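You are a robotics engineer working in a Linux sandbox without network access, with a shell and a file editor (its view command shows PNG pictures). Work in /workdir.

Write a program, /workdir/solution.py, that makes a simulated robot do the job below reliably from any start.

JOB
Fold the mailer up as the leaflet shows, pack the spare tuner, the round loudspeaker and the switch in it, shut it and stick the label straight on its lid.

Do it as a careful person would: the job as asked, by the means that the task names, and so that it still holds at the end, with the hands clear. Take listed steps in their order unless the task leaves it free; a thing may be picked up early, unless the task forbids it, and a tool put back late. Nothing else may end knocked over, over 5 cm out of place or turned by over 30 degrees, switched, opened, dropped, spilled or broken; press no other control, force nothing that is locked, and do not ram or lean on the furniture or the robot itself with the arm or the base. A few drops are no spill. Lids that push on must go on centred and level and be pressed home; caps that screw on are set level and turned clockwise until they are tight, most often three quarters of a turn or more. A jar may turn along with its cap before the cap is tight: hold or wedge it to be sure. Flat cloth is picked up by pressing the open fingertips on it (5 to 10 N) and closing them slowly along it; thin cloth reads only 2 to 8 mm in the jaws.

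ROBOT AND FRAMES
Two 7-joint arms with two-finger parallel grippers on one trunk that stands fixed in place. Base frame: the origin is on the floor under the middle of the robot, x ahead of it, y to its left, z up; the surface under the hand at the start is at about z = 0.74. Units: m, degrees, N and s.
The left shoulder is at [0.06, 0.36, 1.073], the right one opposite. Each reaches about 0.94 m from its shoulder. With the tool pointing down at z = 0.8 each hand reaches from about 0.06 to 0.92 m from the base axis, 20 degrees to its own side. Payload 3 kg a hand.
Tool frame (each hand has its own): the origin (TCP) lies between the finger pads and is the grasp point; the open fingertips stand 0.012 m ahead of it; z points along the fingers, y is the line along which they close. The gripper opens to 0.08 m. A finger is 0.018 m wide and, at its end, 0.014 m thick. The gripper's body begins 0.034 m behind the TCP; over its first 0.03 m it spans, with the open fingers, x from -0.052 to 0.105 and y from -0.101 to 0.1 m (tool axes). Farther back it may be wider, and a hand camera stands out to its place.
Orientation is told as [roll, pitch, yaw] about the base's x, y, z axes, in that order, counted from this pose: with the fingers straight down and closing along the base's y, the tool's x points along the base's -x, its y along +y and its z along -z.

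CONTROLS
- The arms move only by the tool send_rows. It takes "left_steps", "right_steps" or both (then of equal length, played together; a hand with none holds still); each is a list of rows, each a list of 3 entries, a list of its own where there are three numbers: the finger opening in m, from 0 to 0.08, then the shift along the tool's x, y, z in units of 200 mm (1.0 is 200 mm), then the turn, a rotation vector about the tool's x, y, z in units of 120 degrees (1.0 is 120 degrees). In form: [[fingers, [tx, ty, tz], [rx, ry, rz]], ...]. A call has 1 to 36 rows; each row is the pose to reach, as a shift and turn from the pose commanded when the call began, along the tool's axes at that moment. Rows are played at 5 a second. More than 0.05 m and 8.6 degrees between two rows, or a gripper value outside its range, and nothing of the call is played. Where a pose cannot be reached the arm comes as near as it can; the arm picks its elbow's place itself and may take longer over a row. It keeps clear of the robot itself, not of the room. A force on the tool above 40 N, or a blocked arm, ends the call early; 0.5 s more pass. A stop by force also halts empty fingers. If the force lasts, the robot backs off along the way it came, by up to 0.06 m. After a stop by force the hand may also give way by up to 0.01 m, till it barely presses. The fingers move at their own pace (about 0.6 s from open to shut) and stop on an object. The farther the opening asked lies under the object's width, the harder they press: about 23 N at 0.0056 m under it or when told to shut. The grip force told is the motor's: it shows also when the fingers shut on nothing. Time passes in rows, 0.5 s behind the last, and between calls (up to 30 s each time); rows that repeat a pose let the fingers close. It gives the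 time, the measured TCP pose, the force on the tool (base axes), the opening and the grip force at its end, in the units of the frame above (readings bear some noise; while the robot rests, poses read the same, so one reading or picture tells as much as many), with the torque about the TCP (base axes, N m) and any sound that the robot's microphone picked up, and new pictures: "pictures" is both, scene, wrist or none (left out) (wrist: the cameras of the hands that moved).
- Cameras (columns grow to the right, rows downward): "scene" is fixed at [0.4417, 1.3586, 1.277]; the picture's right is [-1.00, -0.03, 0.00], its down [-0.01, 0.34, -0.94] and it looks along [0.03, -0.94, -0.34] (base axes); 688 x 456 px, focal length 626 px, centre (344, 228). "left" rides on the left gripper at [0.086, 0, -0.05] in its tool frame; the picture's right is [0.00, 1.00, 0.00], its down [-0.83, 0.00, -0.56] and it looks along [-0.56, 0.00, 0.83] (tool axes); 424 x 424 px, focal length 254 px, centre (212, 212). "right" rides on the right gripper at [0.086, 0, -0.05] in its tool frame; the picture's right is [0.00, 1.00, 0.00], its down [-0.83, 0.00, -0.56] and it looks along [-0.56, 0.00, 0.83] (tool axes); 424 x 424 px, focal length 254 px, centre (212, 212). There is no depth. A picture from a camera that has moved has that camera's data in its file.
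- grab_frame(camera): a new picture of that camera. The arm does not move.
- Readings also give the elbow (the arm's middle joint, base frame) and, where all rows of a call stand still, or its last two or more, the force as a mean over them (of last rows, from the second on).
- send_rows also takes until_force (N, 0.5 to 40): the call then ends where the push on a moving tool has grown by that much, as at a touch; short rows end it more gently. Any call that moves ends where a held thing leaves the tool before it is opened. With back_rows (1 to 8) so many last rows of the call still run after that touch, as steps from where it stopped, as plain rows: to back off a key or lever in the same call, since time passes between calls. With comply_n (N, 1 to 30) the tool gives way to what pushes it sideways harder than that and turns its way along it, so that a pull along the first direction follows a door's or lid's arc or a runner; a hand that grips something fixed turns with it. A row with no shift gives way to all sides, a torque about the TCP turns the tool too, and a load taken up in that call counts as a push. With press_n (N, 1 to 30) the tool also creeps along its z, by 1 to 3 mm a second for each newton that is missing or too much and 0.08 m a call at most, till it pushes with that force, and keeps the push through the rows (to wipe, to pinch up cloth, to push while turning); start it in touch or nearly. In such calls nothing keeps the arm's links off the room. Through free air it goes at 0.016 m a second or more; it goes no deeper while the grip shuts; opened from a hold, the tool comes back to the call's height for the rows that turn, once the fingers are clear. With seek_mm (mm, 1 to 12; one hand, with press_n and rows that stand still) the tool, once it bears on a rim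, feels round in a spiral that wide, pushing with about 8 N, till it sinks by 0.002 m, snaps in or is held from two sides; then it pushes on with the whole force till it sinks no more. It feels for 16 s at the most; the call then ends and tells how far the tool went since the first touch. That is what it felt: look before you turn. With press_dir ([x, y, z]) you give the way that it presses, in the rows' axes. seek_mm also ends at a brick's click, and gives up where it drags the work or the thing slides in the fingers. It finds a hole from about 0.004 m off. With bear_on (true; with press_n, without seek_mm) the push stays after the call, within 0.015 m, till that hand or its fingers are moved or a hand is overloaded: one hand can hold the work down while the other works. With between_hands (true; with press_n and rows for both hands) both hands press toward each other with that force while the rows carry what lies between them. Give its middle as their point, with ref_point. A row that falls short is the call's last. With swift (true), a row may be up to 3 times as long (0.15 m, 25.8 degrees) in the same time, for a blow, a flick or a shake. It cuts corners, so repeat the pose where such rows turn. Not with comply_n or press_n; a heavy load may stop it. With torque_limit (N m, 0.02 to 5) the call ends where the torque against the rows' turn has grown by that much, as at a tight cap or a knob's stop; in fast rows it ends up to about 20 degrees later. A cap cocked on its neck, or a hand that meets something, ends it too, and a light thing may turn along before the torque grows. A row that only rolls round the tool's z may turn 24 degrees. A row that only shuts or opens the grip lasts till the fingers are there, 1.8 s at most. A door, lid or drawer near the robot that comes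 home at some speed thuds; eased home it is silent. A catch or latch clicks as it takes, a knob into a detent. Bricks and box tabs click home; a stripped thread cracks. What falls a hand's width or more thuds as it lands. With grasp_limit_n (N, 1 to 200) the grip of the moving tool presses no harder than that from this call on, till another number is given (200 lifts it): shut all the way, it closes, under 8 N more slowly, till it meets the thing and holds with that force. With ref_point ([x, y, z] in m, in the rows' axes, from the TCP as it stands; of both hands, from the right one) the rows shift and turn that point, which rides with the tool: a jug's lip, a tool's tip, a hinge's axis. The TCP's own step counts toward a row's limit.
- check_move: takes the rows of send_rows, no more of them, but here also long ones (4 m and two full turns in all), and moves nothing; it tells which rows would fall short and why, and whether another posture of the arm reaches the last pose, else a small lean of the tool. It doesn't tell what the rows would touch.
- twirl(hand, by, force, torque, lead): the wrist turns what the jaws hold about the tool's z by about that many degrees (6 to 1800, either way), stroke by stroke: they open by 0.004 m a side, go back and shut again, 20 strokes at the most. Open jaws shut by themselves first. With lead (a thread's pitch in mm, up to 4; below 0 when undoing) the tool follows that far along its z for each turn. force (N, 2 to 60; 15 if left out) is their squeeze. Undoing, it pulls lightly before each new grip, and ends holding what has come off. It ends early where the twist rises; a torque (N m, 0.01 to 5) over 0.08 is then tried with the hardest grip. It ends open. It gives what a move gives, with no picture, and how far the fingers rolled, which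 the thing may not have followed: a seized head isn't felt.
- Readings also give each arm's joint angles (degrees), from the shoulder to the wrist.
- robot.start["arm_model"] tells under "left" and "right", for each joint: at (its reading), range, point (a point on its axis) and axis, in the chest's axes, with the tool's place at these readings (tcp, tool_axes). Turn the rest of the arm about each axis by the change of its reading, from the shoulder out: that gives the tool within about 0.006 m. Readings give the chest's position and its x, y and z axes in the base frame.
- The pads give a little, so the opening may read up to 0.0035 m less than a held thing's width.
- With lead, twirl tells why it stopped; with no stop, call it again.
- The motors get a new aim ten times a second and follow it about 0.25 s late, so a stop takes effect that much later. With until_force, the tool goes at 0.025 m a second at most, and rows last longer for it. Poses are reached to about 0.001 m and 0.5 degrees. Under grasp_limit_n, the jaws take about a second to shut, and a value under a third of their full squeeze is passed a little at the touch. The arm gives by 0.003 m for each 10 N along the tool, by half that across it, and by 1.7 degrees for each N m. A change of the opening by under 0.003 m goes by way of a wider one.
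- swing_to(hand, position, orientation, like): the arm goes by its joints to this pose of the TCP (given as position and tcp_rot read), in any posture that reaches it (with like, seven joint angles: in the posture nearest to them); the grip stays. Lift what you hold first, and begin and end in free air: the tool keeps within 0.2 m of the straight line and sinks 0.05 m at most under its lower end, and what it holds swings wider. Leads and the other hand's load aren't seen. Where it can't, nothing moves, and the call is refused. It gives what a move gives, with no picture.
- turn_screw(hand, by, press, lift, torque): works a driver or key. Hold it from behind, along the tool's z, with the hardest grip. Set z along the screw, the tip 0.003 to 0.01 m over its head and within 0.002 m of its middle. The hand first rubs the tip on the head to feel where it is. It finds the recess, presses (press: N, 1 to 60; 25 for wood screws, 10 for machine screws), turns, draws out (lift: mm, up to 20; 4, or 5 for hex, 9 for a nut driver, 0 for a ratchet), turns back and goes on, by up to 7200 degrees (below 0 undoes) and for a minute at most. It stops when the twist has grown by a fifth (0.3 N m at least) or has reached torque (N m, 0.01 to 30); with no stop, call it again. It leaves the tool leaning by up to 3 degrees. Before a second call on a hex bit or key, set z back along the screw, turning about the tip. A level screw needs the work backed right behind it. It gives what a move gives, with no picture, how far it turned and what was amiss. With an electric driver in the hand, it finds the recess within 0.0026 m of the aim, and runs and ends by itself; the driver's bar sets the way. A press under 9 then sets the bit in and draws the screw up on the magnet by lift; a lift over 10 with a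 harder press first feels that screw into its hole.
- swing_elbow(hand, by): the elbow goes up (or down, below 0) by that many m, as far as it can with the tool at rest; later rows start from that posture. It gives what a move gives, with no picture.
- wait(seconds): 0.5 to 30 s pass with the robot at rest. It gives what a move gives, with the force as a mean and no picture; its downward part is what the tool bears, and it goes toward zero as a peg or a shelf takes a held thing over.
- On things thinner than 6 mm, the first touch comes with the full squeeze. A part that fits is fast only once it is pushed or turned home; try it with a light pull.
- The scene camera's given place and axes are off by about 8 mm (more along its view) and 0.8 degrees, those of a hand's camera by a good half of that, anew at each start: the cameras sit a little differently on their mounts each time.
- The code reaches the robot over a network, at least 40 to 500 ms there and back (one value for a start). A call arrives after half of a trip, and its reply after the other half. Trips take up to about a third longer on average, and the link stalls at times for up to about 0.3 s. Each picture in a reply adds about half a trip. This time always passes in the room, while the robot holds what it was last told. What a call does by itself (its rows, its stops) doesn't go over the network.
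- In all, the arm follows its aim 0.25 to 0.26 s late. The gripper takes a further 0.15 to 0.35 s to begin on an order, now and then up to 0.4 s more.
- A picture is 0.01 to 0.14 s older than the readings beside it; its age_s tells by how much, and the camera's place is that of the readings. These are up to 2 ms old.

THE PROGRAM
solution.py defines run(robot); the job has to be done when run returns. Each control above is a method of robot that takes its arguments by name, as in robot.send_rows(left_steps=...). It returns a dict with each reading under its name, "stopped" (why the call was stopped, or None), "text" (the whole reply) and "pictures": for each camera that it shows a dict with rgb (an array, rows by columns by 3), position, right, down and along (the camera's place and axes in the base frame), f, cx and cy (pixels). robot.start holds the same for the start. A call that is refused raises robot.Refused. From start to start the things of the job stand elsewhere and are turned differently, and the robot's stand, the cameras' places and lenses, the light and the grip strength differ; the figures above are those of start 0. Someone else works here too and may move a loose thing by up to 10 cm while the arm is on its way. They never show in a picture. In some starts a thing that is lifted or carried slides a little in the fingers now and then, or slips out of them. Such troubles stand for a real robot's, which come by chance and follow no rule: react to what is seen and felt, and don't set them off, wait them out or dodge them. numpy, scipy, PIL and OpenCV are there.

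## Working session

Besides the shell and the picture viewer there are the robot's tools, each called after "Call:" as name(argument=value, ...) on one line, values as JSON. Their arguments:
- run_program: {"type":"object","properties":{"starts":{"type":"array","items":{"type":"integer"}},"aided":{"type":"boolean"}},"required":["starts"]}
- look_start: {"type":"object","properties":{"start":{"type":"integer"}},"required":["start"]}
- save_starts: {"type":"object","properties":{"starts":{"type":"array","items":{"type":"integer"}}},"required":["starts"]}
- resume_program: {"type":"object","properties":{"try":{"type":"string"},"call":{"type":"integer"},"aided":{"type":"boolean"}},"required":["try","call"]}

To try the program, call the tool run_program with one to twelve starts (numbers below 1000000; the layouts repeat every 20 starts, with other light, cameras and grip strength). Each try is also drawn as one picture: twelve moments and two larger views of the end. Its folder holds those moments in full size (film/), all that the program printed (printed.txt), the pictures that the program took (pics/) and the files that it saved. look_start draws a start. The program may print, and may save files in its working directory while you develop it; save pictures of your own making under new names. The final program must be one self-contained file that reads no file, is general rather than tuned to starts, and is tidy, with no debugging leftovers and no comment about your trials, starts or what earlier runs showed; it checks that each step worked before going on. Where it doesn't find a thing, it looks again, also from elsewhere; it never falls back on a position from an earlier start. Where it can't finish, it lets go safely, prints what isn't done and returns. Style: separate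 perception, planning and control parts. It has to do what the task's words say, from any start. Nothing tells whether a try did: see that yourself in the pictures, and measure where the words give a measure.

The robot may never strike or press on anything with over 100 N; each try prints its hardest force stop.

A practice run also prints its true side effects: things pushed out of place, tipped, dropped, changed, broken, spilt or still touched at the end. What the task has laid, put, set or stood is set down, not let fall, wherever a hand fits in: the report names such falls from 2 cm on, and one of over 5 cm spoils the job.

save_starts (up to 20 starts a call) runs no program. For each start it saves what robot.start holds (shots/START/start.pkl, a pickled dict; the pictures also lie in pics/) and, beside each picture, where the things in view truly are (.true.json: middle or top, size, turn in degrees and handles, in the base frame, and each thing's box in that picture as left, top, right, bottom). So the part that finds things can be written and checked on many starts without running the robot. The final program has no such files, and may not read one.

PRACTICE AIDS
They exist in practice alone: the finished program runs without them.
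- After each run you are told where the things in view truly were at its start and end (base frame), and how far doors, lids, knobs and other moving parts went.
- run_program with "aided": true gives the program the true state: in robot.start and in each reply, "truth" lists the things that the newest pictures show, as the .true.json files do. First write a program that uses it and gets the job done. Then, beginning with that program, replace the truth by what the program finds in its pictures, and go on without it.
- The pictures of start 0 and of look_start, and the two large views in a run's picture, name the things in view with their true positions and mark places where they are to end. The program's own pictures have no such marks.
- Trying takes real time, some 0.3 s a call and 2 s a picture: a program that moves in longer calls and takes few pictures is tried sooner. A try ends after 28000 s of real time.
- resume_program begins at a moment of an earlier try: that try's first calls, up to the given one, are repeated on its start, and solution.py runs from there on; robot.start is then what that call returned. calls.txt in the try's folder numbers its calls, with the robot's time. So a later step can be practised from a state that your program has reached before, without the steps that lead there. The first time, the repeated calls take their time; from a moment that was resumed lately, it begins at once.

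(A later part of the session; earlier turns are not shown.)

```bash
cd /workdir && cat src/plan.py
```

```text
TIP, FINGER_X = 12.3, 8.6
HIGH = 285.0
STAND_X = 215.0
BACK_CHAIN = TUCK_Y + TUCK - BASE_Y
HAND_BODY = np.array([(x, y, -34) for x in (-18, 18) for y in (-101, -50, 50, 101)]
                     + [(x, y, -34) for x in (-52, 70, 105) for y in (-17, 17)]
                     + [(0, -103, -100), (0, 103, -100), (105, 0, -70)]
                     + [(46 * cos(a), 46 * sin(a), z) for a in range(0, 360, 90) for z in (-140, -215)])


def hand_points(poses):
    """The corners of the fingers, the gripper's body and the camera at these poses."""
    points = []
    for pose in poses:
        fingers = [(x, side * (pose[6] / 2 + thickness), z)
                   for x in (-FINGER_X, FINGER_X) for side in (-1, 1) for thickness, z in ((14, TIP), (26, -30))]
        points.append(pose[:3] + np.r_[HAND_BODY, fingers] @ tool_axes(pose[3:6]).T)
    return np.concatenate(points)


def card_points(angles):
    """Points along the rims of the mailer's panels, in its own frame."""
    return Thing(MAILER, Frame((0, 0, 0), 0), angles).rims()[::4, 0]


class Room:
    """What stands round the mailer: blocks on the table, the leaflet, the wall on the right, the table's near edge."""

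    def __init__(self, wall_y):
        self.blocks, self.leaflet, self.wall_y, self.edge_x = {}, None, wall_y, STAND_X

    def add(self, name, frame, half_x, half_y, height):
        self.blocks[name] = Frame((*frame.origin[:2], TABLE), frame.yaw), vec(half_x, half_y, height)

    def clearance(self, points):
        """How far each point is from the nearest obstacle; below zero inside of one."""
        distance = points[..., 1] - self.wall_y
        for frame, size in self.blocks.values():
            beyond = np.abs(frame.to_local(points)) - size
            distance = np.minimum(distance, np.linalg.norm(np.maximum(beyond, 0), axis=-1) + np.minimum(beyond.max(-1), 0))
        if self.leaflet is not None:
            x, y, z = np.moveaxis(self.leaflet.to_local(points), -1, 0)
            face = np.maximum(z * cos(LEAFLET_SLOPE) - y * sin(LEAFLET_SLOPE), z - 268)
            distance = np.minimum(distance, np.maximum(face, np.maximum(np.abs(x) - 215, y - 280)))
        return distance

    def crowding(self, points, origins, yaw):
        """For each origin of the mailer, a cost that rises as its points near an obstacle or its base the table's edge."""
        placed = origins[:, None] + points @ yaw_matrix(yaw).T
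        gap = np.minimum(self.clearance(placed), np.maximum(placed[..., 0] - STAND_X + 20, placed[..., 2] - TABLE)).min(1)
        margin = origins[:, 0] - BASE_X * abs(cos(yaw)) - BASE_Y * abs(sin(yaw)) - self.edge_x
        return 20 * np.logaddexp(0, -gap / 5) + 10 * np.logaddexp(0, -margin / 5)

    def drag_path(self, points, start, goal):
        """Frames that take the mailer with these points from start to goal, clear of what stands round it."""
        shift, swing = goal.origin - start.origin, wrap(goal.yaw - start.yaw)
        count = int(max(np.linalg.norm(shift) / 30, abs(swing) / 10)) + 1
        shares = np.r_[0, 0, np.linspace(0, 1, count + 1), 1, 1]
        offsets = np.stack(np.meshgrid(span(-150, 150, 15), span(-150, 150, 15), 0), -1).reshape(-1, 3)
        detours = ((offsets[:, None] - offsets) ** 2).sum(2) / 50 ** 2
        direct = np.linalg.norm(offsets, axis=1).argmin()
        costs, choices = np.where(np.arange(len(offsets)) == direct, 0, np.inf), []
        for share in shares[1:]:
            choices.append((costs + detours).argmin(1))
            costs = (costs + detours).min(1) + self.crowding(points, start.origin + share * shift + offsets,
                                                             start.yaw + share * swing)
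        frames, chosen = [], direct
        for share, choice in zip(shares[:0:-1], choices[::-1]):
            frames.append(Frame(start.origin + share * shift + offsets[chosen], start.yaw + share * swing))
            chosen = choice[chosen]
        return frames[::-1]


# Balls that fill an arm: along the forearm, across the wrist, and in the hand (their centres in the tool's frame).
HAND_BALLS = np.array([(0, 0, -207), (0, 0, -150), (0, -82, -88), (0, 0, -70), (0, 82, -88), (87, 0, -58), (0, 0, -15)])
BALLS = vec(65, 60, 55, 50, 50, 55, 55, 55, 58, 48, 28, 40, 28, 24, 40)


def gap_between(arms, others, hands=False):
    """For each outline of one arm, its gap to the outlines of the other; hand against hand counts only if asked."""
    gaps = np.linalg.norm(arms[:, None, :, None] - others[:, None], axis=4) - BALLS - BALLS[:, None]
    if not hands:
        gaps[..., -6:, -6:] = np.inf
    return gaps.min((1, 2, 3))


def wrist_middle(hand, point):
    """The azimuth in the middle of what the wrist can turn to, with the tool at this point."""
    return bearing(np.asarray(point[:2]) - SHOULDER[hand]) + (225.0 if hand == 'right' else 135.0)


class ArmModel:
    """An arm's kinematics in the base frame, from the model that the robot tells at the start."""

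    def __init__(self, start, hand):
        model, chest = start['arm_model'][hand], np.array(start['chest axes']).T
        origin = np.array(start['chest position'])
        self.hand = hand
        self.at, self.limits = np.array(model['at']), np.array(model['range'])
        self.points = 1000 * (np.array(model['point']) @ chest.T + origin)
        self.axes = np.array(model['axis']) @ chest.T
        self.tcp = 1000 * (chest @ model['tcp'] + origin)
        self.tool = chest @ np.array(model['tool_axes']).T

    def forward(self, joints):
        """For rows of joint angles: the joints' points with the TCP behind them, their axes, the tool's axes."""
        count = len(joints)
        rotation, shift, points, axes = np.tile(np.eye(3), (count, 1, 1)), np.zeros((count, 3)), [], []
        for k, (point, axis) in enumerate(zip(self.points, self.axes)):
            own = Rotation.from_rotvec(np.outer(np.radians(joints[:, k] - self.at[k]), axis)).as_matrix()
            points.append(rotation @ point + shift)
            axes.append(rotation @ axis)
            rotation = rotation @ own
            shift = points[-1] - rotation @ point
        return np.stack(points + [rotation @ self.tcp + shift], 1), np.stack(axes, 1), rotation @ self.tool

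    def outline(self, joints):
        """For rows of joint angles: the centres of the BALLS."""
        points, axes, tool = self.forward(np.atleast_2d(joints))
        wrist, tcp = points[:, 4], points[:, 7]
        return np.concatenate([np.linspace(points[:, 3], wrist, 6, axis=1),
                               wrist[:, None] + axes[:, 5, None] * vec(-80, 80)[:, None],
                               tcp[:, None] + HAND_BALLS @ tool.transpose(0, 2, 1)], 1)

    def approach(self, joints, pose, rounds):
        """Move by the least joint motion towards a pose, as the robot does; also gives points, Jacobians, misfits."""
        for _ in range(rounds):
            points, axes, tool = self.forward(joints)
            jacobian = np.concatenate([np.cross(axes, points[:, 7:] - points[:, :7]) / 1000, axes], 2)
            error = np.c_[(pose[:3] - points[:, 7]) / 1000,
                          Rotation.from_matrix(tool_axes(pose[3:6]) @ tool.transpose(0, 2, 1)).as_rotvec()]
            square = jacobian.transpose(0, 2, 1) @ jacobian + 1e-4 * np.eye(6)
            step = np.degrees(jacobian @ np.linalg.solve(square, error[..., None]))[..., 0]
            joints = joints + step / np.maximum(1, np.abs(step).max(1, keepdims=True) / 30)
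        return joints, points, jacobian, np.linalg.norm(error, axis=1)

    def strain(self, joints, points, jacobian, misfit, other, room):
        """How near each posture is to joint limits, singular poses, the other arm and the room."""
        margin = np.minimum(joints - self.limits[:, 0], self.limits[:, 1] - joints).min(1)
        weakest = np.linalg.svd(jacobian, compute_uv=False)[:, -1]
        balls = self.outline(joints)
        apart = np.full(len(joints), np.inf) if other is None else gap_between(balls, other)
        folded = (np.linalg.norm(balls - self.points[0], axis=2) - BALLS)[:, 5:].min(1)
        across = (np.linalg.norm(balls[..., :2] - SHOULDER[OTHER[self.hand]], axis=2) - BALLS).min(1)
        return np.c_[np.exp(np.minimum(9, (9 - margin) / 5)), np.exp((0.05 - weakest) / 0.025),
                     np.exp((15 - apart) / 15) + np.exp(np.minimum(9, -apart / 5)),
                     np.exp((room.wall_y + 130 - points[:, 2:7, 1].min(1)) / 12),
                     np.exp((20 - (room.clearance(balls) - BALLS)[:, :10].min(1)) / 10),
                     np.exp((1130 - points[:, 3, 2]) / 40), np.exp((170 + SIDE[self.hand] * points[:, 3, 1]) / 40),
                     np.exp((172 - folded) / 12) + np.exp((105 - across) / 10),
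                     np.abs(joints[:, 2]) / 400 + np.exp((np.abs(joints[:, 4]) - 145) / 20), 200 * misfit]

    def halfway(self, first, last):
        """A pose, with its joint angles, on the way between two postures, up and away from the trunk."""
        joints = (first + last)[None] / 2
        ends = self.forward(np.array([first, last]))[0][:, 7]
        tool = self.forward(joints)[2][0]
        point = np.r_[max(ends[:, 0].mean(), 480), ends[:, 1].mean(), ends[:, 2].max() + 20 + 70 * np.hypot(*tool[:2, 2])]
        pose = np.r_[point, posture_of(tool), 0]
        return pose, self.approach(joints, pose, 12)[0][0]

    def postures(self, poses, other, room):
        """The arm's ways of following the poses, the easiest first: the strain, and the joint angles along the way."""
        random = np.random.default_rng(0)
        heading = SIDE[self.hand] * bearing(poses[0][:2] - self.points[0, :2])
        swivel = random.uniform(-50, 90, 90)
        seeds = np.c_[heading - swivel, random.uniform(-10, 45, 90), swivel, np.full(90, 130),
                      random.uniform(-140, 140, 90), random.uniform(-15, 80, 90), random.uniform(-200, 110, 90)]
        track, worst = [wrap(self.approach(seeds, poses[0], 25)[0], self.limits.mean(1))], 0
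        for pose in dense(poses):
            state = self.approach(track[-1], pose, 3)
            track.append(state[0])
            worst = np.maximum(worst, self.strain(*state, other, room))
        track, ways = np.stack(track[1:], 1), []
        for k in worst.sum(1).argsort():
            if len(ways) < 4 and all(np.abs(track[k, 0] - joints[0]).max() > 25 for _, joints in ways):
                ways.append((worst[k].sum(), track[k]))
        self.worst = worst[worst.sum(1).argmin()]
        return ways


def stage_strain(room, models, stage):
    """The least strain with which the hands, one after the other, take up their work: {hand: poses}."""
    (first, poses), *rest = stage.items()
    options = []
    for strain, joints in models[first].postures(from_above(poses), None, room):
        if options and strain > min(options) - 1:
            break
        beside = models[first].outline(joints[-1])
        more = sum(models[hand].postures(from_above(poses), beside, room)[0][0] for hand, poses in rest)
        options.append(strain + more)
    return min(options)


def dense(poses, step=35.0, angle=12.0):
    """The path with poses put in between, each azimuth reached the short way round."""
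    out = [np.array(poses[0], float)]
    for pose in poses[1:]:
        pose = np.r_[pose[:3], wrap(pose[3], out[-1][3]), pose[4:]]
        change = pose - out[-1]
        count = int(np.ceil(max(np.linalg.norm(change[:3]) / step, np.linalg.norm(change[3:6]) / angle, 1e-6)))
        out.extend(np.linspace(out[-1], pose, count + 1)[1:])
    return np.array(out)


def raised(pose, height):
    return np.r_[pose[:2], max(pose[2], height), pose[3:]]


def from_above(poses):
    return np.array([raised(poses[0], TABLE + HIGH), *poses])


def on_side(side, poses):
    """Poses that were planned for the mailer's right, for the given side."""
    poses = np.array(poses, float)
    if side == 'left':
        poses[..., [0, 5]] *= -1
        poses[..., 3] = 180 - poses[..., 3]
    return poses


def best_place(room, models, start, angles, work, avoid):
    """Where there is room for the mailer, and for each stage of the hands' work: {hand: poses}."""
    def nearness(place):
        return np.exp(-(((places - place) / (50, 60, 1, 15)) ** 2).sum(1))

    points = np.concatenate([card_points(angles), *[hand_points(poses) for stage in work for poses in stage.values()]])
    points = points[np.unique(np.round(points / 6), axis=0, return_index=True)[1]]
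    origins = np.stack(np.meshgrid(span(330, 570, 15), span(-240, 210, 15), TABLE), -1).reshape(-1, 3)
    liking = (((origins[:, :2] - (490, 0)) / (150, 250)) ** 2).sum(1) + np.linalg.norm(origins - start.origin, axis=1) / 500
    yaws = span(-130, -50, 10)
    places = np.concatenate([np.c_[origins, np.full(len(origins), yaw)] for yaw in yaws])
    costs = np.concatenate([room.crowding(points, origins, yaw) + liking + ((yaw + 90) / 30) ** 2 for yaw in yaws])
    costs += sum(10 * nearness(np.r_[frame.origin, frame.yaw]) for frame in avoid)
    shunned, options = np.zeros(len(costs)), []
    for _ in range(12):
        k = (costs + shunned).argmin()
        frame = Frame(places[k, :3], places[k, 3])
        strains = [stage_strain(room, models, {hand: frame.place(poses) for hand, poses in stage.items()}) for stage in work]
        options.append((costs[k] + sum(strains), frame))
        log('     place', places[k], 'cost %.1f' % costs[k], 'crowd %.1f' % room.crowding(points, places[k:k + 1, :3], places[k, 3])[0], np.array(strains))
        shunned += sum(strains) * nearness(places[k])
        if (costs + shunned).min() > min(cost for cost, _ in options) - 0.6 * sum(map(len, work)):
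            break
    return min(options, key=lambda option: option[0])[1]


def press_pose(x, y, posture, grip, z=CARD):
    """The fingertips stand over this place, their lowest corner at this height."""
    droop = np.abs(tool_axes(posture)[2, :2]) @ (FINGER_X - 1, grip / 2 + 13)
    return make_pose((x, y, z + droop), posture, grip, (0, 0, TIP))


def arc_point(crease, outward, angle, radius, under):
    """A point of a panel that stands at this angle, `under` below the middle of the card."""
    reach = radius * cos(angle) + under * sin(angle)
    return vec(crease[0] + outward[0] * reach, crease[1] + outward[1] * reach,
               CARD / 2 + radius * sin(angle) - under * cos(angle))


def push_pose(crease, outward, length, angle, posture, grip, gap=0.0, depth=9.0):
    """The fingers' narrow side pushes a panel from behind: at its rim while it is low, then on its face."""
    axes = tool_axes(posture)
    face = -np.sign(axes[:2, 0] @ outward)
    slope = bearing((-axes[:2, 2] @ outward, -axes[2, 2]))
    if angle <= slope:
        point, at = arc_point(crease, outward, angle, length, CARD / 2), (face * (FINGER_X + gap), 0, TIP - depth)
    else:
        point, at = arc_point(crease, outward, angle, length - depth, CARD / 2 + gap), (face * FINGER_X, 0, TIP)
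    return make_pose(point, posture, grip, at)


def prise_pose(angle, radius, x, azimuth):
    """The edges of the fingertips bear on the front wall's rim, the wall being at this angle."""
    point = arc_point((x, -BASE_Y), (0, -1), angle, radius, CARD / 2)
    return make_pose(point, (azimuth, 0, 0), 0, (FINGER_X * sin(azimuth), 0, TIP))


def wall_sweep(x, azimuth):
    return np.array([push_pose((x, -BASE_Y), vec(0, -1), 54.5, angle, (azimuth, 0, 0), 0, -2) for angle in span(14, 140, 8)])


def prise_ways():
    """Ways to prise the front wall: where one hand holds the blank down, and the other's path."""
    ways = ((28, -90, 14, (90, 17, 0)), (55, -90, 27, (90, 17, 0)), (40, 90, -10, (90, 19, 0)),
            (40, -90, -6, (-90, -30, 0)), (40, 90, -3, (-90, -30, 0)))
    return [(press_pose(way * aside, 27, posture, 80),
             [shifted(prise_pose(0, 60, way * x, azimuth), z=6), shifted(prise_pose(45, 50, way * x, azimuth), y=5)])
            for x, azimuth, aside, posture in ways for way in (1, -1)]


def sweep_ways():
    """Ways to push the front wall over: where one hand holds the blank down, and the other's path."""
    return [(press_pose(way * aside, 130, (90, 8, 0), 80), [shifted(sweep[0], y=-10), *sweep[::4]])
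            for x, azimuth, aside in ((28, -90, 14), (55, -90, 27), (40, 90, -10)) for way in (1, -1)
            for sweep in [wall_sweep(way * x, azimuth)]]


def share_out(room, models, box, ways):
    """What it costs to hold with either hand in each of these ways: {(hand, number of the way): cost}."""
    costs = {}
    for k, (hold, path) in enumerate(ways):
        cost = room.crowding(hand_points([hold, *path]), box.origin[None], box.yaw)[0] + 0.4 * (k // 2)
        for hand in HANDS:
            costs[hand, k] = cost + stage_strain(room, models, {hand: box.place([hold]), OTHER[hand]: box.place(path)})
    log('   lifter', sorted((round(float(c), 1), *k) for k, c in costs.items())[:4])
    return costs


def ear_pose(wall, angle, gap=0.0):
    """One finger of the open hand stands behind the right ear of a wall, the ear being at this angle."""
    way = -1 if wall == 'front' else 1
    along, push = vec(cos(angle), -way * sin(angle)), vec(-sin(angle), -way * cos(angle))
    if wall == 'front':
        hinge, posture, height = vec(EAR_X, -BASE_Y), (-90, 0, 0), 26
    else:
        hinge = vec(EAR_X, BASE_Y + np.interp(angle, (0, 40, 90, 160), (6, 0, 0, 8)))
        posture = [np.interp(angle, (0, 20, 80, 160), values)
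                   for values in ((-32, -45, -90, -85), (24, 22, 18, 24), (0, 0, 0, 6))]
        height = np.interp(angle, (0, 90), (26, 30))
    radius = np.interp(angle, (0, 45, 90, 135), (39, 35, 34, 37))
    middle = hinge + radius * along - (gap + CARD / 2 + np.abs(push) @ (8.0, 8.6)) * push
    return make_pose((*middle, height), posture, 80, (0, 47, 6))


def rolled(pose, angle):
    """A pose whose camera side faces right, rolled with the box about the right crease."""
    crease = vec(BASE_X, 0, CARD / 2)
    return np.r_[crease + turn((0, 1, 0), angle) @ (pose[:3] - crease), pose[3], pose[4] + angle, pose[5:]]


def flap_pose(angle, gap=0.0):
    """The shut fingers stand behind the rim of the right flap, the flap being at this angle."""
    rim = arc_point((BASE_X, 0), (1, 0), angle, 114, CARD / 2)
    return make_pose(rim, (-90, 0, 0), 0, (0, 14 + gap, TIP - 11))


def roll_pose(angle, grip, pitch=0.0):
    """The inner finger has pushed the right inner wall over by this angle; the outer one stands outside."""
    crease = vec(BASE_X - TOP * sin(angle / 2), 0, CARD / 2 + WALL + TOP * cos(angle / 2))
    along, outside = vec(-sin(angle), 0, cos(angle)), vec(cos(angle), 0, sin(angle))
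    point = crease + 42 * along + outside * CARD / 2
    return make_pose(point, (-90, pitch, 0), grip, (0, grip / 2 + np.interp(angle, (80, 100), (13, 1)), TIP))


def pinch_pose(z):
    return make_pose((BASE_X - 3.5, -2, z), (-90, 4, 12), 0)


def front_hold(hand, x, lean):
    """The open jaws stand astride the front wall, towards the hand's own side."""
    return on_side(hand, make_pose((x, -BASE_Y, 42), (0, lean, 0), 44))


def side_hold(hand):
    return on_side(hand, make_pose((BASE_X - 3.5, -28, 42), (-90, 22, 0), 34))


def back_wall_pose(angle, gap=0.0):
    """The shut fingers stand behind the tuck flap's rim, the back wall being at this angle."""
    rim = arc_point((-50, BASE_Y), (0, 1), angle, BACK_CHAIN, CARD / 2 + gap)
    return make_pose(rim, (180, 15, 0), 0, (0, -14, TIP - 14))


# Per part: its width in the jaws, how high over its bottom the fingertips stand, the hand's posture in the mailer,
# and the grips: the camera's side as seen from the part, the jaws' place along the part, the part's place in the mailer.
PARTS = {
    'loudspeaker': dict(width=33, over=10, posture=(-90, 12, 0), grips=[(a, 0, (5, 8)) for a in (180, 135, 225, 90)]),
    'tuner': dict(width=40, over=5, posture=(-90, 0, -14), grips=[(0, 15, (-46.5, -2)), (180, -15, (-46.5, -2))]),
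    'switch': dict(width=23, over=6, posture=(-90, 0, 14), grips=[(180, 0, (52.5, -17)), (0, 0, (52.5, -6))]),
}


def carry_path(hand, name, grip, part, box):
    """In the mailer's frame: from the jaws round the part, low over the table and over the wall, to the mailer's floor."""
    width, over, posture, grips = PARTS[name].values()
    facing, along, (x, y) = grips[grip]
    point = part.to_base((along, 0, over))
    azimuth = wrap(part.yaw + facing, wrist_middle(hand, point))
    pick = make_pose(point, (azimuth, posture[1], 0), min(80, width + 34), (0, 0, TIP))
    away = np.r_[point[:2] - SHOULDER[hand], 0]
    distance = np.linalg.norm(away)
    pick = swung(pick, point, np.cross((0, 0, 1), away) / distance, np.clip((305 - distance) / 5, 0, 8))
    pick[3] = wrap(pick[3], azimuth)
    pick = box.local(pick)
    if posture[2]:
        inward = np.sign(x) * width / 2
        place = make_pose((x - inward, y - along * cos(facing), CARD + 0.5), posture, pick[6], (0, inward, TIP + over))
    else:
        place = raised(make_pose((x, y, CARD + over), posture, pick[6], (0, 0, TIP)), 28.5)
    place[3] = wrap(place[3] + box.yaw, wrist_middle(hand, box.origin)) - box.yaw
    side = np.sign(pick[0])
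    low = 62 if side < 0 else 110
    beside = np.r_[side * 255, -40, low, place[3:]]
    corner = np.r_[side * max(abs(pick[0]), 255), pick[1], low, 0.7 * pick[3:] + 0.3 * place[3:]]
    return np.array([pick, raised(pick, low), *np.linspace(corner, beside, 3), np.r_[side * 200, -40, 100, place[3:]],
                     raised(place, 100), place])


def part_grips(room, models, name, part, box):
    """The ways to carry a part, the easiest first: the hand and the grip."""
    options = []
    for hand in HANDS:
        for grip in range(len(PARTS[name]['grips'])):
            poses = from_above(box.place(carry_path(hand, name, grip, part, box)))
            options.append((models[hand].postures(poses, None, room)[0][0] + 0.1 * grip + 2 * (hand == 'right'), hand, grip))
        if min(options)[0] < 3:
            break
    log('   part grips', [(round(float(c), 1), *r) for c, *r in sorted(options)[:3]])
    return [option[1:] for option in sorted(options)]


def in_the_way(box, point):
    """Whether the open mailer would meet a hand that reaches down to this point."""
    x, y = np.abs(box.to_local(point)[0]), box.to_local(point)[1]
    return np.hypot(max(x - 127, 0), y - 56) < 125 or np.hypot(max(x - BASE_X, 0), max(abs(y) - BASE_Y, 0)) < 70


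def in_mailer(box, point):
    return (np.abs(box.to_local(point)[:2]) < (BASE_X - SIDE_WALL, BASE_Y)).all()


def lid_point(lid, along, outside=0.0, x=0.0, tuck=None):
    """A point of the lid, which leans forward by `lid`; with the tuck flap's angle, a point of that flap."""
    point, angle = vec(x, BASE_Y, CARD / 2 + WALL), lid
    if tuck is not None:
        point, angle = lid_point(lid, TUCK_Y - LID_Y, x=x), lid + tuck
    return point + along * vec(0, -sin(angle), cos(angle)) + outside * vec(0, cos(angle), sin(angle))


def wing_pose(angle, gap=0.0):
    """A corner of one fingertip stands behind the right wing, the wing being at this angle."""
    hinge = lid_point(np.interp(angle, (0, 20, 60, 100, 160), (0, 5, 4, 0, -6)), 58, x=WING_X)
    along, outside = vec(cos(angle), -sin(angle), 0), vec(sin(angle), cos(angle), 0)
    radius = np.interp(angle, (0, 45), (31, 36))
    posture = [np.interp(angle, (0, 30, 160), values) for values in ((-5, -15, -85), (32, 31, 26), (0, 1, 8))]
    return make_pose(hinge + radius * along + (gap + CARD / 2) * outside, posture, 80, (-FINGER_X, 54, TIP))


def fork_pose(angle, grip):
    """The jaws stand loosely round the right end of the tuck flap, and lean forward by this angle."""
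    crease = lid_point(0, 0, x=50, tuck=0)
    return swung(make_pose(crease + (0, 0, 10), (0, 12, 0), grip, (0, 0, TIP)), crease, (1, 0, 0), angle)


# The angles of the lid and of the tuck flap on the way down: pushed by the flap alone, then with a hand on each.
TUCK_ALONE = [(0, 34), (1, 45), (3, 60), (5, 70), (8, 80), (14, 85), (20, 88), (28, 90), (36, 92)]
TUCK_GUIDED = [(36, 92), (44, 102), (50, 114), (56, 116), (62, 115), (68, 112)]


def tuck_pose(lid, tuck, gap=0.0):
    """The fingertips bear on the tuck flap: first with their ends on its rim, then with their edges on its face."""
    angle = lid + tuck
    pitch = np.interp(angle, (105, 165), (15, 30))
    radius = np.interp(angle, (105, 106, 165), (TUCK, TUCK - FINGER_X, 31))
    at = (-FINGER_X if angle > 105.5 else 0, 0, TIP + gap)
    return make_pose(lid_point(lid, radius, CARD / 2, 28, tuck), (-90, pitch, 0), 40, at)


def lid_pose(lid, gap=0.0):
    """The fingertips bear on the middle of the lid from behind."""
    posture = (90, np.interp(lid, (60, 90), (20, 0)), 0)
    return make_pose(lid_point(lid, 52, CARD / 2 + gap, -28), posture, 40, (-FINGER_X, 0, TIP))


LABEL_PLACE = Frame((15, 0, LID_TOP), 0)


def label_pose(slope, swing, grip, bend):
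    """In the label's frame: the lower pad, sloping and swung to the left, meets the near edge, bent up by `bend`."""
    edge = vec(0, -11 - 22 * cos(bend), 22 * sin(bend))
    pose = make_pose(edge, (0, 0, 90 - slope), grip, (0, grip / 2, 0))
    axes = tool_axes(pose[3:6])
    pose = swung(pose, pose[:3] + (TIP - 7) * axes[:, 2], axes[:, 1], abs(swing))
    return on_side('right' if swing >= 0 else 'left', pose)


def label_approach(slope, swing):
    """In the label's frame: the lower pad passes under the jutting edge and bends it up."""
    wide = (10 + 16 * sin(slope)) / cos(slope)
    under = label_pose(slope, swing, wide, 0)
    bending = [shifted(label_pose(slope, swing, wide, bend), y=2 - bend / 15) for bend in (0, 10, 18)]
    return np.array([shifted(under, y=-22, z=20), shifted(under, y=-22, z=-3), shifted(under, z=-3), *bending,
                     shifted(label_pose(slope, swing, 16, 18), y=1)])


def label_work(hand, swing):
    """In the mailer's frame: where one hand lays the label on the lid, and where the other presses it on."""
    slope = np.interp(abs(swing), (0, 30, 50), (36, 39, 46))
    return {hand: [LABEL_PLACE.place(shifted(label_pose(slope, swing, 16, 20), y=-2, z=9, grip=0))],
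            OTHER[hand]: [LABEL_PLACE.place(press_pose(0, 14, (90 - swing / 2, 28, 0), 14, 1))]}


def label_path(slope, swing, label):
    """In the base frame: from well clear of the trunk to the label's edge, up from the feeder, and back."""
    before, taken = label.place(label_approach(slope, swing)[[1, -1]])
    clear = np.r_[max(before[0], 500), max(before[1], -330), TABLE + 190, before[3:]]
    return np.array([clear, raised(before, TABLE + 150), before, taken, raised(taken, TABLE + 150), clear])


def label_grips(room, models, label, box):
    """The ways to hold the label, the easiest first: the hand, its slope and its swing."""
    options = []
    for hand in HANDS:
        for size, slopes in ((0.1, (34, 44, 54)), (30, (37, 46, 56)), (50, (46, 56))):
            for swing in (size, -size):
                laying = stage_strain(room, models, {who: box.place(poses) for who, poses in label_work(hand, swing).items()})
                for slope in slopes:
                    path = label_path(slope, swing, label)
                    cost = models[hand].postures(from_above(path), None, room)[0][0]
                    options.append((cost + laying / 2 + slope / 20 + (size / 40) ** 3, hand, slope, swing))
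    log('   label grips', [(round(float(c), 1), *r) for c, *r in sorted(options)[:5]])
    return [option[1:] for option in sorted(options)[:8]]


def view_pose(target, distance, posture):
    """The hand's camera looks at the target with the part of its picture that the fingers leave free."""
    return make_pose(target, posture, 80, vec(86, 0, -50) + distance * vec(-sin(22), 0, cos(22)))
```

```bash
cd /workdir && cat src/geom.py && cat dev/dbg.py
```

```text
import re
from contextlib import suppress
from functools import partial

import cv2
import numpy as np
from scipy import ndimage, optimize
from scipy.spatial.transform import Rotation

TABLE = 740.0
HANDS = ('left', 'right')
SIDE = {'left': -1, 'right': 1}
OTHER = {'left': 'right', 'right': 'left'}
SHOULDER = {'left': (60.0, 360.0), 'right': (60.0, -360.0)}
FLIP = np.diag([1.0, -1.0, -1.0])


def vec(*values):
    return np.array(values, float)


def sin(degrees):
    return np.sin(np.radians(degrees))


def cos(degrees):
    return np.cos(np.radians(degrees))


def bearing(v):
    return np.degrees(np.arctan2(v[1], v[0]))


def wrap(angle, middle=0.0, period=360.0):
    """The angle, shifted by whole periods to lie nearest to middle."""
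    return (angle - middle + period / 2) % period - period / 2 + middle


def span(first, last, step):
    """Evenly spaced values from first to last, at most step apart."""
    return np.linspace(first, last, max(1, int(np.ceil(abs(last - first) / step))) + 1)


def turn(axis, degrees):
    return cv2.Rodrigues(np.asarray(axis, float) * np.radians(degrees))[0]


def yaw_matrix(degrees):
    return turn((0, 0, 1), degrees)


def tool_axes(posture):
    """Tool axes for (azimuth of the camera's side, pitch towards that side, roll)."""
    return Rotation.from_euler('ZYX', posture, degrees=True).as_matrix() @ FLIP


def posture_of(axes):
    return Rotation.from_matrix(axes @ FLIP).as_euler('ZYX', degrees=True)


def make_pose(point, posture, grip, at=(0, 0, 0)):
    """The pose [x, y, z, azimuth, pitch, roll, grip] that puts the tool's point `at` on `point`."""
    return np.r_[np.asarray(point, float) - tool_axes(posture) @ np.asarray(at, float), posture, grip]


def shifted(pose, x=0.0, y=0.0, z=0.0, grip=None):
    pose = pose + vec(x, y, z, 0, 0, 0, 0)
    if grip is not None:
        pose[..., 6] = grip
    return pose


def swung(pose, pivot, axis, degrees):
    """The pose, turned about an axis through the pivot."""
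    rotation = turn(axis, degrees)
    return np.r_[pivot + rotation @ (pose[:3] - pivot), posture_of(rotation @ tool_axes(pose[3:6])), pose[6]]


class Frame:
    """A level frame: an origin and a yaw in the robot's base frame."""

    def __init__(self, origin, yaw):
        self.origin, self.yaw = np.array(origin, float), float(yaw)
        self.axes = yaw_matrix(yaw)

    def to_base(self, points):
        return np.asarray(points, float) @ self.axes.T + self.origin

    def to_local(self, points):
        return (np.asarray(points, float) - self.origin) @ self.axes

    def place(self, poses):
        """Poses of this frame as poses of the base frame."""
        poses = np.array(poses, float)
        poses[..., :3] = self.to_base(poses[..., :3])
        poses[..., 3] += self.yaw
        return poses

    def moved(self, x=0.0, y=0.0, z=0.0, yaw=0.0):
        """This frame, shifted along its own axes and turned."""
        return Frame(self.to_base((x, y, z)), self.yaw + yaw)

    def local(self, poses):
        poses = np.array(poses, float)
        poses[..., :3] = self.to_local(poses[..., :3])
        poses[..., 3] -= self.yaw
        return poses


# The blank lies in its own frame: origin under the middle of the base, y towards the lid.
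CARD = 3.0
BASE_X, BASE_Y, WALL, EAR_X, TOP, INNER = 93.2, 53.5, 55.0, 90.0, 6.9, 52.0
LID_Y, TUCK_Y, TUCK, WING_X = 108.5, 212.0, 48.0, 82.0
SIDE_WALL, LID_TOP = 9.5, 55.5
LABEL_X, LABEL_Y = 40.0, 33.0


def mirrored(half):
    return half + [(-x, y) for x, y in reversed(half) if x]


def panel_table():
    """Per panel: its parent, a point of its crease, the way it extends, and its flat outline."""
    ear = [(90, 55.3), (134.5, 55.3), (138.5, 59), (138.5, 90), (114, 104.1), (90, 105.6)]
    panels = {
        'base': (None, (0, 53.5), (0, -1), mirrored([(93.2, -53.5), (93.2, 53.5)])),
        'front wall': ('base', (0, -53.5), (0, -1),
                       mirrored([(0, -97), (8, -100), (11, -108), (90, -108), (90, -53.5)])),
        'back wall': ('base', (0, 53.5), (0, 1), mirrored([(90, 53.5), (90, 108.5)])),
        'lid': ('back wall', (0, 108.5), (0, 1), mirrored([(82, 108.5), (82, 212)])),
        'tuck flap': ('lid', (0, 212), (0, 1),
                      mirrored([(76.7, 212), (76.7, 238), (74.3, 249), (66.5, 257), (55.5, 259.8)])),
    }
    for name, s in SIDE.items():
        side = {
            'front ear': ('front wall', 90, [(x, -y) for x, y in ear]),
            'back ear': ('back wall', 90, ear),
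            'outer wall': ('base', 93.2, [(93.2, -54.3), (148.2, -54.3), (148.2, 54.3), (93.2, 54.3)]),
            'wall top': (name + ' outer wall', 148.2, [(148.2, -50), (155.1, -50), (155.1, 50), (148.2, 50)]),
            'inner wall': (name + ' wall top', 155.1,
                           [(155.1, -50), (207.4, -47.5), (207.4, 47.5), (155.1, 50)]),
            'lid wing': ('lid', 82, [(82, 112), (90, 113), (97, 116), (104, 122), (112, 131),
                                     (127.1, 154), (127.1, 188.6), (82, 205)]),
        }
        for part, (parent, crease, outline) in side.items():
            panels[f'{name} {part}'] = (parent, (s * crease, 0), (s, 0), [(s * x, y) for x, y in outline])
    return panels


PANELS = panel_table()


class Shape:
    """Slabs that are hinged to each other, and the blend of log colours in which they stand out."""

    def __init__(self, panels, thickness, blend, spacing, levels=()):
        self.panels, self.thickness, self.blend = panels, thickness, np.float32(blend)
        self.corners, self.rims = {}, {}
        for name, (_, _, _, outline) in panels.items():
            corners, rim = np.array(outline, float), []
            low, high = dict(levels).get(name, (0, thickness))
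            for first, last in zip(corners, np.roll(corners, -1, 0)):
                length = np.linalg.norm(last - first)
                count = max(1, round(length / spacing))
                for point in first + np.outer(np.arange(0.5, count) / count, last - first):
                    rim.append([(*point, low), (*point, high), (*point + (last - first) / length, high)])
            self.rims[name] = np.array(rim)
            self.corners[name] = np.array([[(*point, z) for point in corners] for z in (low, high)])
        self.owner = np.repeat(list(panels), [len(rim) for rim in self.rims.values()])

    def bent(self, points, angles):
        """Each panel's points, where these crease angles put them."""
        motions = {None: (np.eye(3), np.zeros(3))}
        for name, (parent, crease, outward, _) in self.panels.items():
            rotation, shift = motions[parent]
            own = turn((outward[1], -outward[0], 0), angles.get(name, 0.0))
            pivot = vec(*crease, self.thickness / 2)
            motions[name] = rotation @ own, shift + rotation @ (pivot - own @ pivot)
        return {name: flat @ motions[name][0].T + motions[name][1] for name, flat in points.items()}


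def slab(outline, thickness, blend, spacing):
    return Shape({'slab': (None, (0, 0), (0, 1), outline)}, thickness, blend, spacing)


def solid(blend, *pieces):
    """A rigid shape of upright prisms: each an outline, its lower level and its upper one."""
    return Shape({k: (None, (0, 0), (0, 1), outline) for k, (outline, _, _) in enumerate(pieces)}, 0, blend, 3,
                 {k: levels for k, (_, *levels) in enumerate(pieces)})


def oblong(width, first, last):
    return mirrored([(width / 2, first), (width / 2, last)])


def disc(radius):
    return [(radius * cos(angle), radius * sin(angle)) for angle in range(0, 360, 12)]


class Thing:
    """A shape at a place, with the angles of its creases."""

    def __init__(self, shape, frame, angles=()):
        self.shape, self.frame, self.angles = shape, frame, dict(angles)

    def rims(self):
        """Along every panel's rim: a point of its lower face, one of its upper face, and the next one there."""
        return self.frame.to_base(np.concatenate(list(self.shape.bent(self.shape.rims, self.angles).values())))

    def faces(self):
        return [self.frame.to_base(faces) for faces in self.shape.bent(self.shape.corners, self.angles).values()]


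BRIGHT_TAN, TAN, RED = (-3, 7, -3), (-5, 10.3, -5), (5, -5, 0)
LIGHT, WHITE, GREY, DULL, DIM = (0.3, 0.4, 0.3), (0, 0, 1), (-1.5, 0, 1.5), (-4, 3.3, 0.4), (-4.5, 3.3, 0.4)
BLANK = Shape(PANELS, CARD, BRIGHT_TAN, 6)
MAILER = Shape(PANELS, CARD, TAN, 6)
BOARD = slab(oblong(150, -120, 120), 6, BRIGHT_TAN, 8)
LABEL = slab(oblong(80, -33, 33), 0.3, WHITE, 3)
FEEDER = slab(oblong(120, -8.4, 109.6), 75, GREY, 6)
LEAFLET, LEAFLET_SLOPE = slab(oblong(420, 0, 328), 2, WHITE, 10), 54.0
PART_SHAPES = {
    'loudspeaker': solid(DIM, (disc(24), 0, 2), (disc(15.5), 2, 22)),
    'tuner': solid(DULL, (oblong(59.5, -19.5, 19.5), 0, 15)),
    'switch': solid(DULL, (oblong(34.5, -10.7, 10.7), 0, 19)),
}


import json
np.set_printoptions(precision=1, suppress=True, linewidth=200)
def log(*a):
    with open('log.txt', 'a') as f: print(*a, file=f)
DIG = [0]; TRUTH = {}; CALL = [0]; STATE = {}; SEEN = {}
_note = Arms.note
def note(self, r):
    CALL[0] += 1
    extra = [l for l in r['text'].split('\n') if not (l.split(':')[0].replace('left_', '').replace('right_', '') in ('clock', 'position', 'tcp_rot', 'ft_force', 'mean force', 'moment', 'gripper_width', 'gripper_force', 'joint angles', 'elbow', 'chest position', 'chest axes', 'taken', 'stops so far', 'still pressing with', 'head pan, tilt', 'hardest press of base, trunk or arm so far') or 'joints allow' in l)]
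    if extra: log('  #', CALL[0], ' | '.join(extra)[:300])
    for t in r.get('truth') or []: TRUTH[t['name']] = t; SEEN[t['name']] = CALL[0]
    return _note(self, r)
Arms.note = note
_follow = Arms.can_follow
def follow(self, *a): CALL[0] += 1; return _follow(self, *a)
Arms.can_follow = follow
_swing = Arms.swing
def swing(self, *a):
    ok = _swing(self, *a); CALL[0] += REFUSED * (not ok); return ok
Arms.swing = swing; REFUSED = 1
def panel_points(n, a, p): return MAILER.bent({n: np.array(p, float)}, a)[n]
def short(n): return ''.join(x[0] for x in n.split())
def true_angles(): return {n[7:]: t['now'] for n, t in TRUTH.items() if 'now' in t and n.startswith('mailer ')}
def angles():
    return ' '.join(short(n) + ('' if SEEN['mailer ' + n] == CALL[0] else '?') + f"={a:.0f}" for n, a in sorted(true_angles().items()) if abs(a) > 2.5 and SEEN['mailer ' + n] == CALL[0])
def true_box():
    A = [(0, 0)]; B = [TRUTH['mailer']['centre'][:2]]
    piv = {'front wall': (0, -53.5), 'back wall': (0, 53.5), 'left outer wall': (-93.2, 0), 'right outer wall': (93.2, 0)}
    cur = true_angles()
    for sd, sg in SIDE.items():
        piv.update({sd + ' back ear': (sg * 90, 81.8), sd + ' front ear': (sg * 90, -81.8), sd + ' inner wall': (sg * 155.1, 0), sd + ' wall top': (sg * 148.2, 0), sd + ' lid wing': (sg * 82, 158.7)})
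    piv.update({'lid': (0, 108.5), 'tuck flap': (0, 212)})
    for n, p in piv.items():
        if SEEN.get('mailer ' + n) == SEEN['mailer']:
            q = n; ok = True
            while PANELS[q][0] != 'base':
                q = PANELS[q][0]; ok &= SEEN.get('mailer ' + q) == SEEN['mailer']
            if ok: A.append(panel_points(n, cur, (*p, 1.5))[:2]); B.append(TRUTH['mailer ' + n]['pivot'][:2])
    A = np.array(A); B = np.array(B) * 1000; a = A - A.mean(0); b = B - B.mean(0)
    yaw = np.degrees(np.arctan2((a[:, 0] * b[:, 1] - a[:, 1] * b[:, 0]).sum(), (a * b).sum())) if len(A) > 3 else TRUTH['mailer']['yaw']
    o = B.mean(0) - yaw_matrix(yaw)[:2, :2] @ A.mean(0)
    return Frame((*o, 740), yaw)
def offset(job):
    t = true_box(); d = job.box.to_local(t.origin)
    return f"d({d[0]:.1f},{d[1]:.1f},{wrap(t.yaw - job.box.yaw):.1f})"
def report(self, tag, hand=None, picture=None):
    if picture and TRUTH:
        for p in picture.split(): self.arms.look(p)
    s = f'[{CALL[0]}] {tag}'
    for h in (hand or '').split():
        s += f' {h[0]}:{self.box.local(self.arms.pose(h))[:3]} F{self.force(h)} g{self.arms.opening(h):.1f}'
    if 'mailer' in TRUTH: s += f" | {offset(self)} z{TRUTH['mailer']['centre'][2] * 1000 - 741.5:.0f} " + angles()
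    log(re.sub(r'\[ +', '[', re.sub(' +', ' ', s)))
Worker.report = report
def dump(job):
    f = lambda t: t and [t.origin.tolist(), t.yaw]
    return dict(call=CALL[0], clock=job.arms.reading['clock'], aim={h: job.arms.aim[h].tolist() for h in HANDS}, box=f(job.box), truth=TRUTH, angles=job.angles, mounts={h: m.tolist() for h, m in job.mounts.items()},
                board=f(job.board), label=f(job.label), leaflet=f(job.room.leaflet), edge=job.room.edge_x, wall=job.room.wall_y, extra={k: v for k, v in vars(job).items() if k in ('glare',)})
def mark(job, name):
    with open('marks.txt', 'a') as f: print(json.dumps(dict(dump(job), name=name), default=float), file=f)
    log('==', name, 'call', CALL[0], 'clock', job.arms.reading['clock'])
def located(self, views, mailer):
    s = f'[{CALL[0]}] LOCATED {agreement(views, mailer):.2f} '; E = mailer.angles
    with open('looks.txt', 'a') as f: print(json.dumps(dict(dump(self), true=[true_box().origin.tolist(), true_box().yaw] if TRUTH else None, before=BEFORE, places=[v.position.tolist() for v in views]), default=float), file=f)
    if 'mailer' in TRUTH:
        T = true_angles(); t = true_box(); d = mailer.frame.to_local(t.origin)
        s += f"d({d[0]:.1f},{d[1]:.1f},{wrap(t.yaw - mailer.frame.yaw):.1f}) " + ' '.join(f"{short(n)}={T[n]:.0f}/{E.get(n, 0):.0f}" for n in T if n in BEFORE['doubtful'] or abs(T[n] - E.get(n, 0)) > 15)
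        if np.linalg.norm(d) > 3 or abs(wrap(t.yaw - mailer.frame.yaw)) > 2: s += ' BAD BOX'
    else: s += ' '.join(f'{short(n)}={E.get(n, 0):.0f}' for n in BEFORE['doubtful'])
    log(s)
Job.located = located; BEFORE = {}; _locate = Job.locate
def locate(self, hand, doubtful=()):
    BEFORE.update(box=[self.box.origin.tolist(), self.box.yaw], angles=dict(self.angles), doubtful=list(doubtful)); return _locate(self, hand, doubtful)
Job.locate = locate
def begin(robot):
    job = Job(robot)
    if robot.start['clock'] > 5:
        STATE.update(min(STATES, key=lambda s: sum(np.linalg.norm(np.array(s['aim'][h][:3]) - job.arms.aim[h][:3]) for h in HANDS) + abs(s.get('clock', robot.start['clock']) - robot.start['clock']))); CALL[0] = STATE['call']
        TRUTH.update(STATE['truth']); SEEN.update({n: -1 for n in TRUTH})
        job.arms.aim = {h: np.array(v) for h, v in STATE['aim'].items()}; job.box = Frame(*STATE['box']); job.angles = STATE['angles']
        for h in HANDS: job.mounts[h][:] = STATE['mounts'][h]
        vars(job).update(STATE.get('extra', {}))
        job.room.wall_y = STATE['wall']; job.furnish(Frame(*STATE['board']), Frame(*STATE['label']), Frame(*STATE['leaflet']), STATE['edge'])
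    for t in robot.start.get('truth') or []: TRUTH[t['name']] = t; SEEN[t['name']] = CALL[0]
    return job
def planned(self, hand, joints, strain):
    if strain > 2: log('   posture', hand, joints.round(), 'strain %.1f' % strain, self.models[hand].worst)
Worker.planned = planned
def true_part(name):
    t = [v for k, v in TRUTH.items() if k.endswith(name)][0]
    return Frame((t['centre'][0] * 1000, t['centre'][1] * 1000, t['foot_top_z'][0] * 1000), t['yaw'] + (90 if name == 'tuner' else 0))
def part_seen(self, name, part):
    if TRUTH: t = true_part(name); log('   seen', name, t.to_local(part.frame.origin), round(wrap(part.frame.yaw - t.yaw), 1))
def part_left(self, name):
    if TRUTH: t = true_part(name); log('   lies', name, self.box.to_local(t.origin), round(wrap(t.yaw - self.box.yaw)))
def label_report(self, tag, hand, F=None):
    F = F or self.label; A = self.arms
    s = f'[{CALL[0]}] {A.reading["clock"]} {tag} {F.local(A.pose(hand))[:3]} F{F.axes.T @ A.force(hand)} g{A.opening(hand):.1f}'
    if TRUTH:
        A.look(hand); t = TRUTH['label']; s += f" label {F.to_local(vec(*t['centre']) * 1000)} {wrap(t['yaw'] - F.yaw):.0f} tilt {t.get('tilt')} {t['foot_top_z']}"
    log(s)
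Job.part_seen = part_seen; Job.part_left = part_left; Job.label_report = label_report
```

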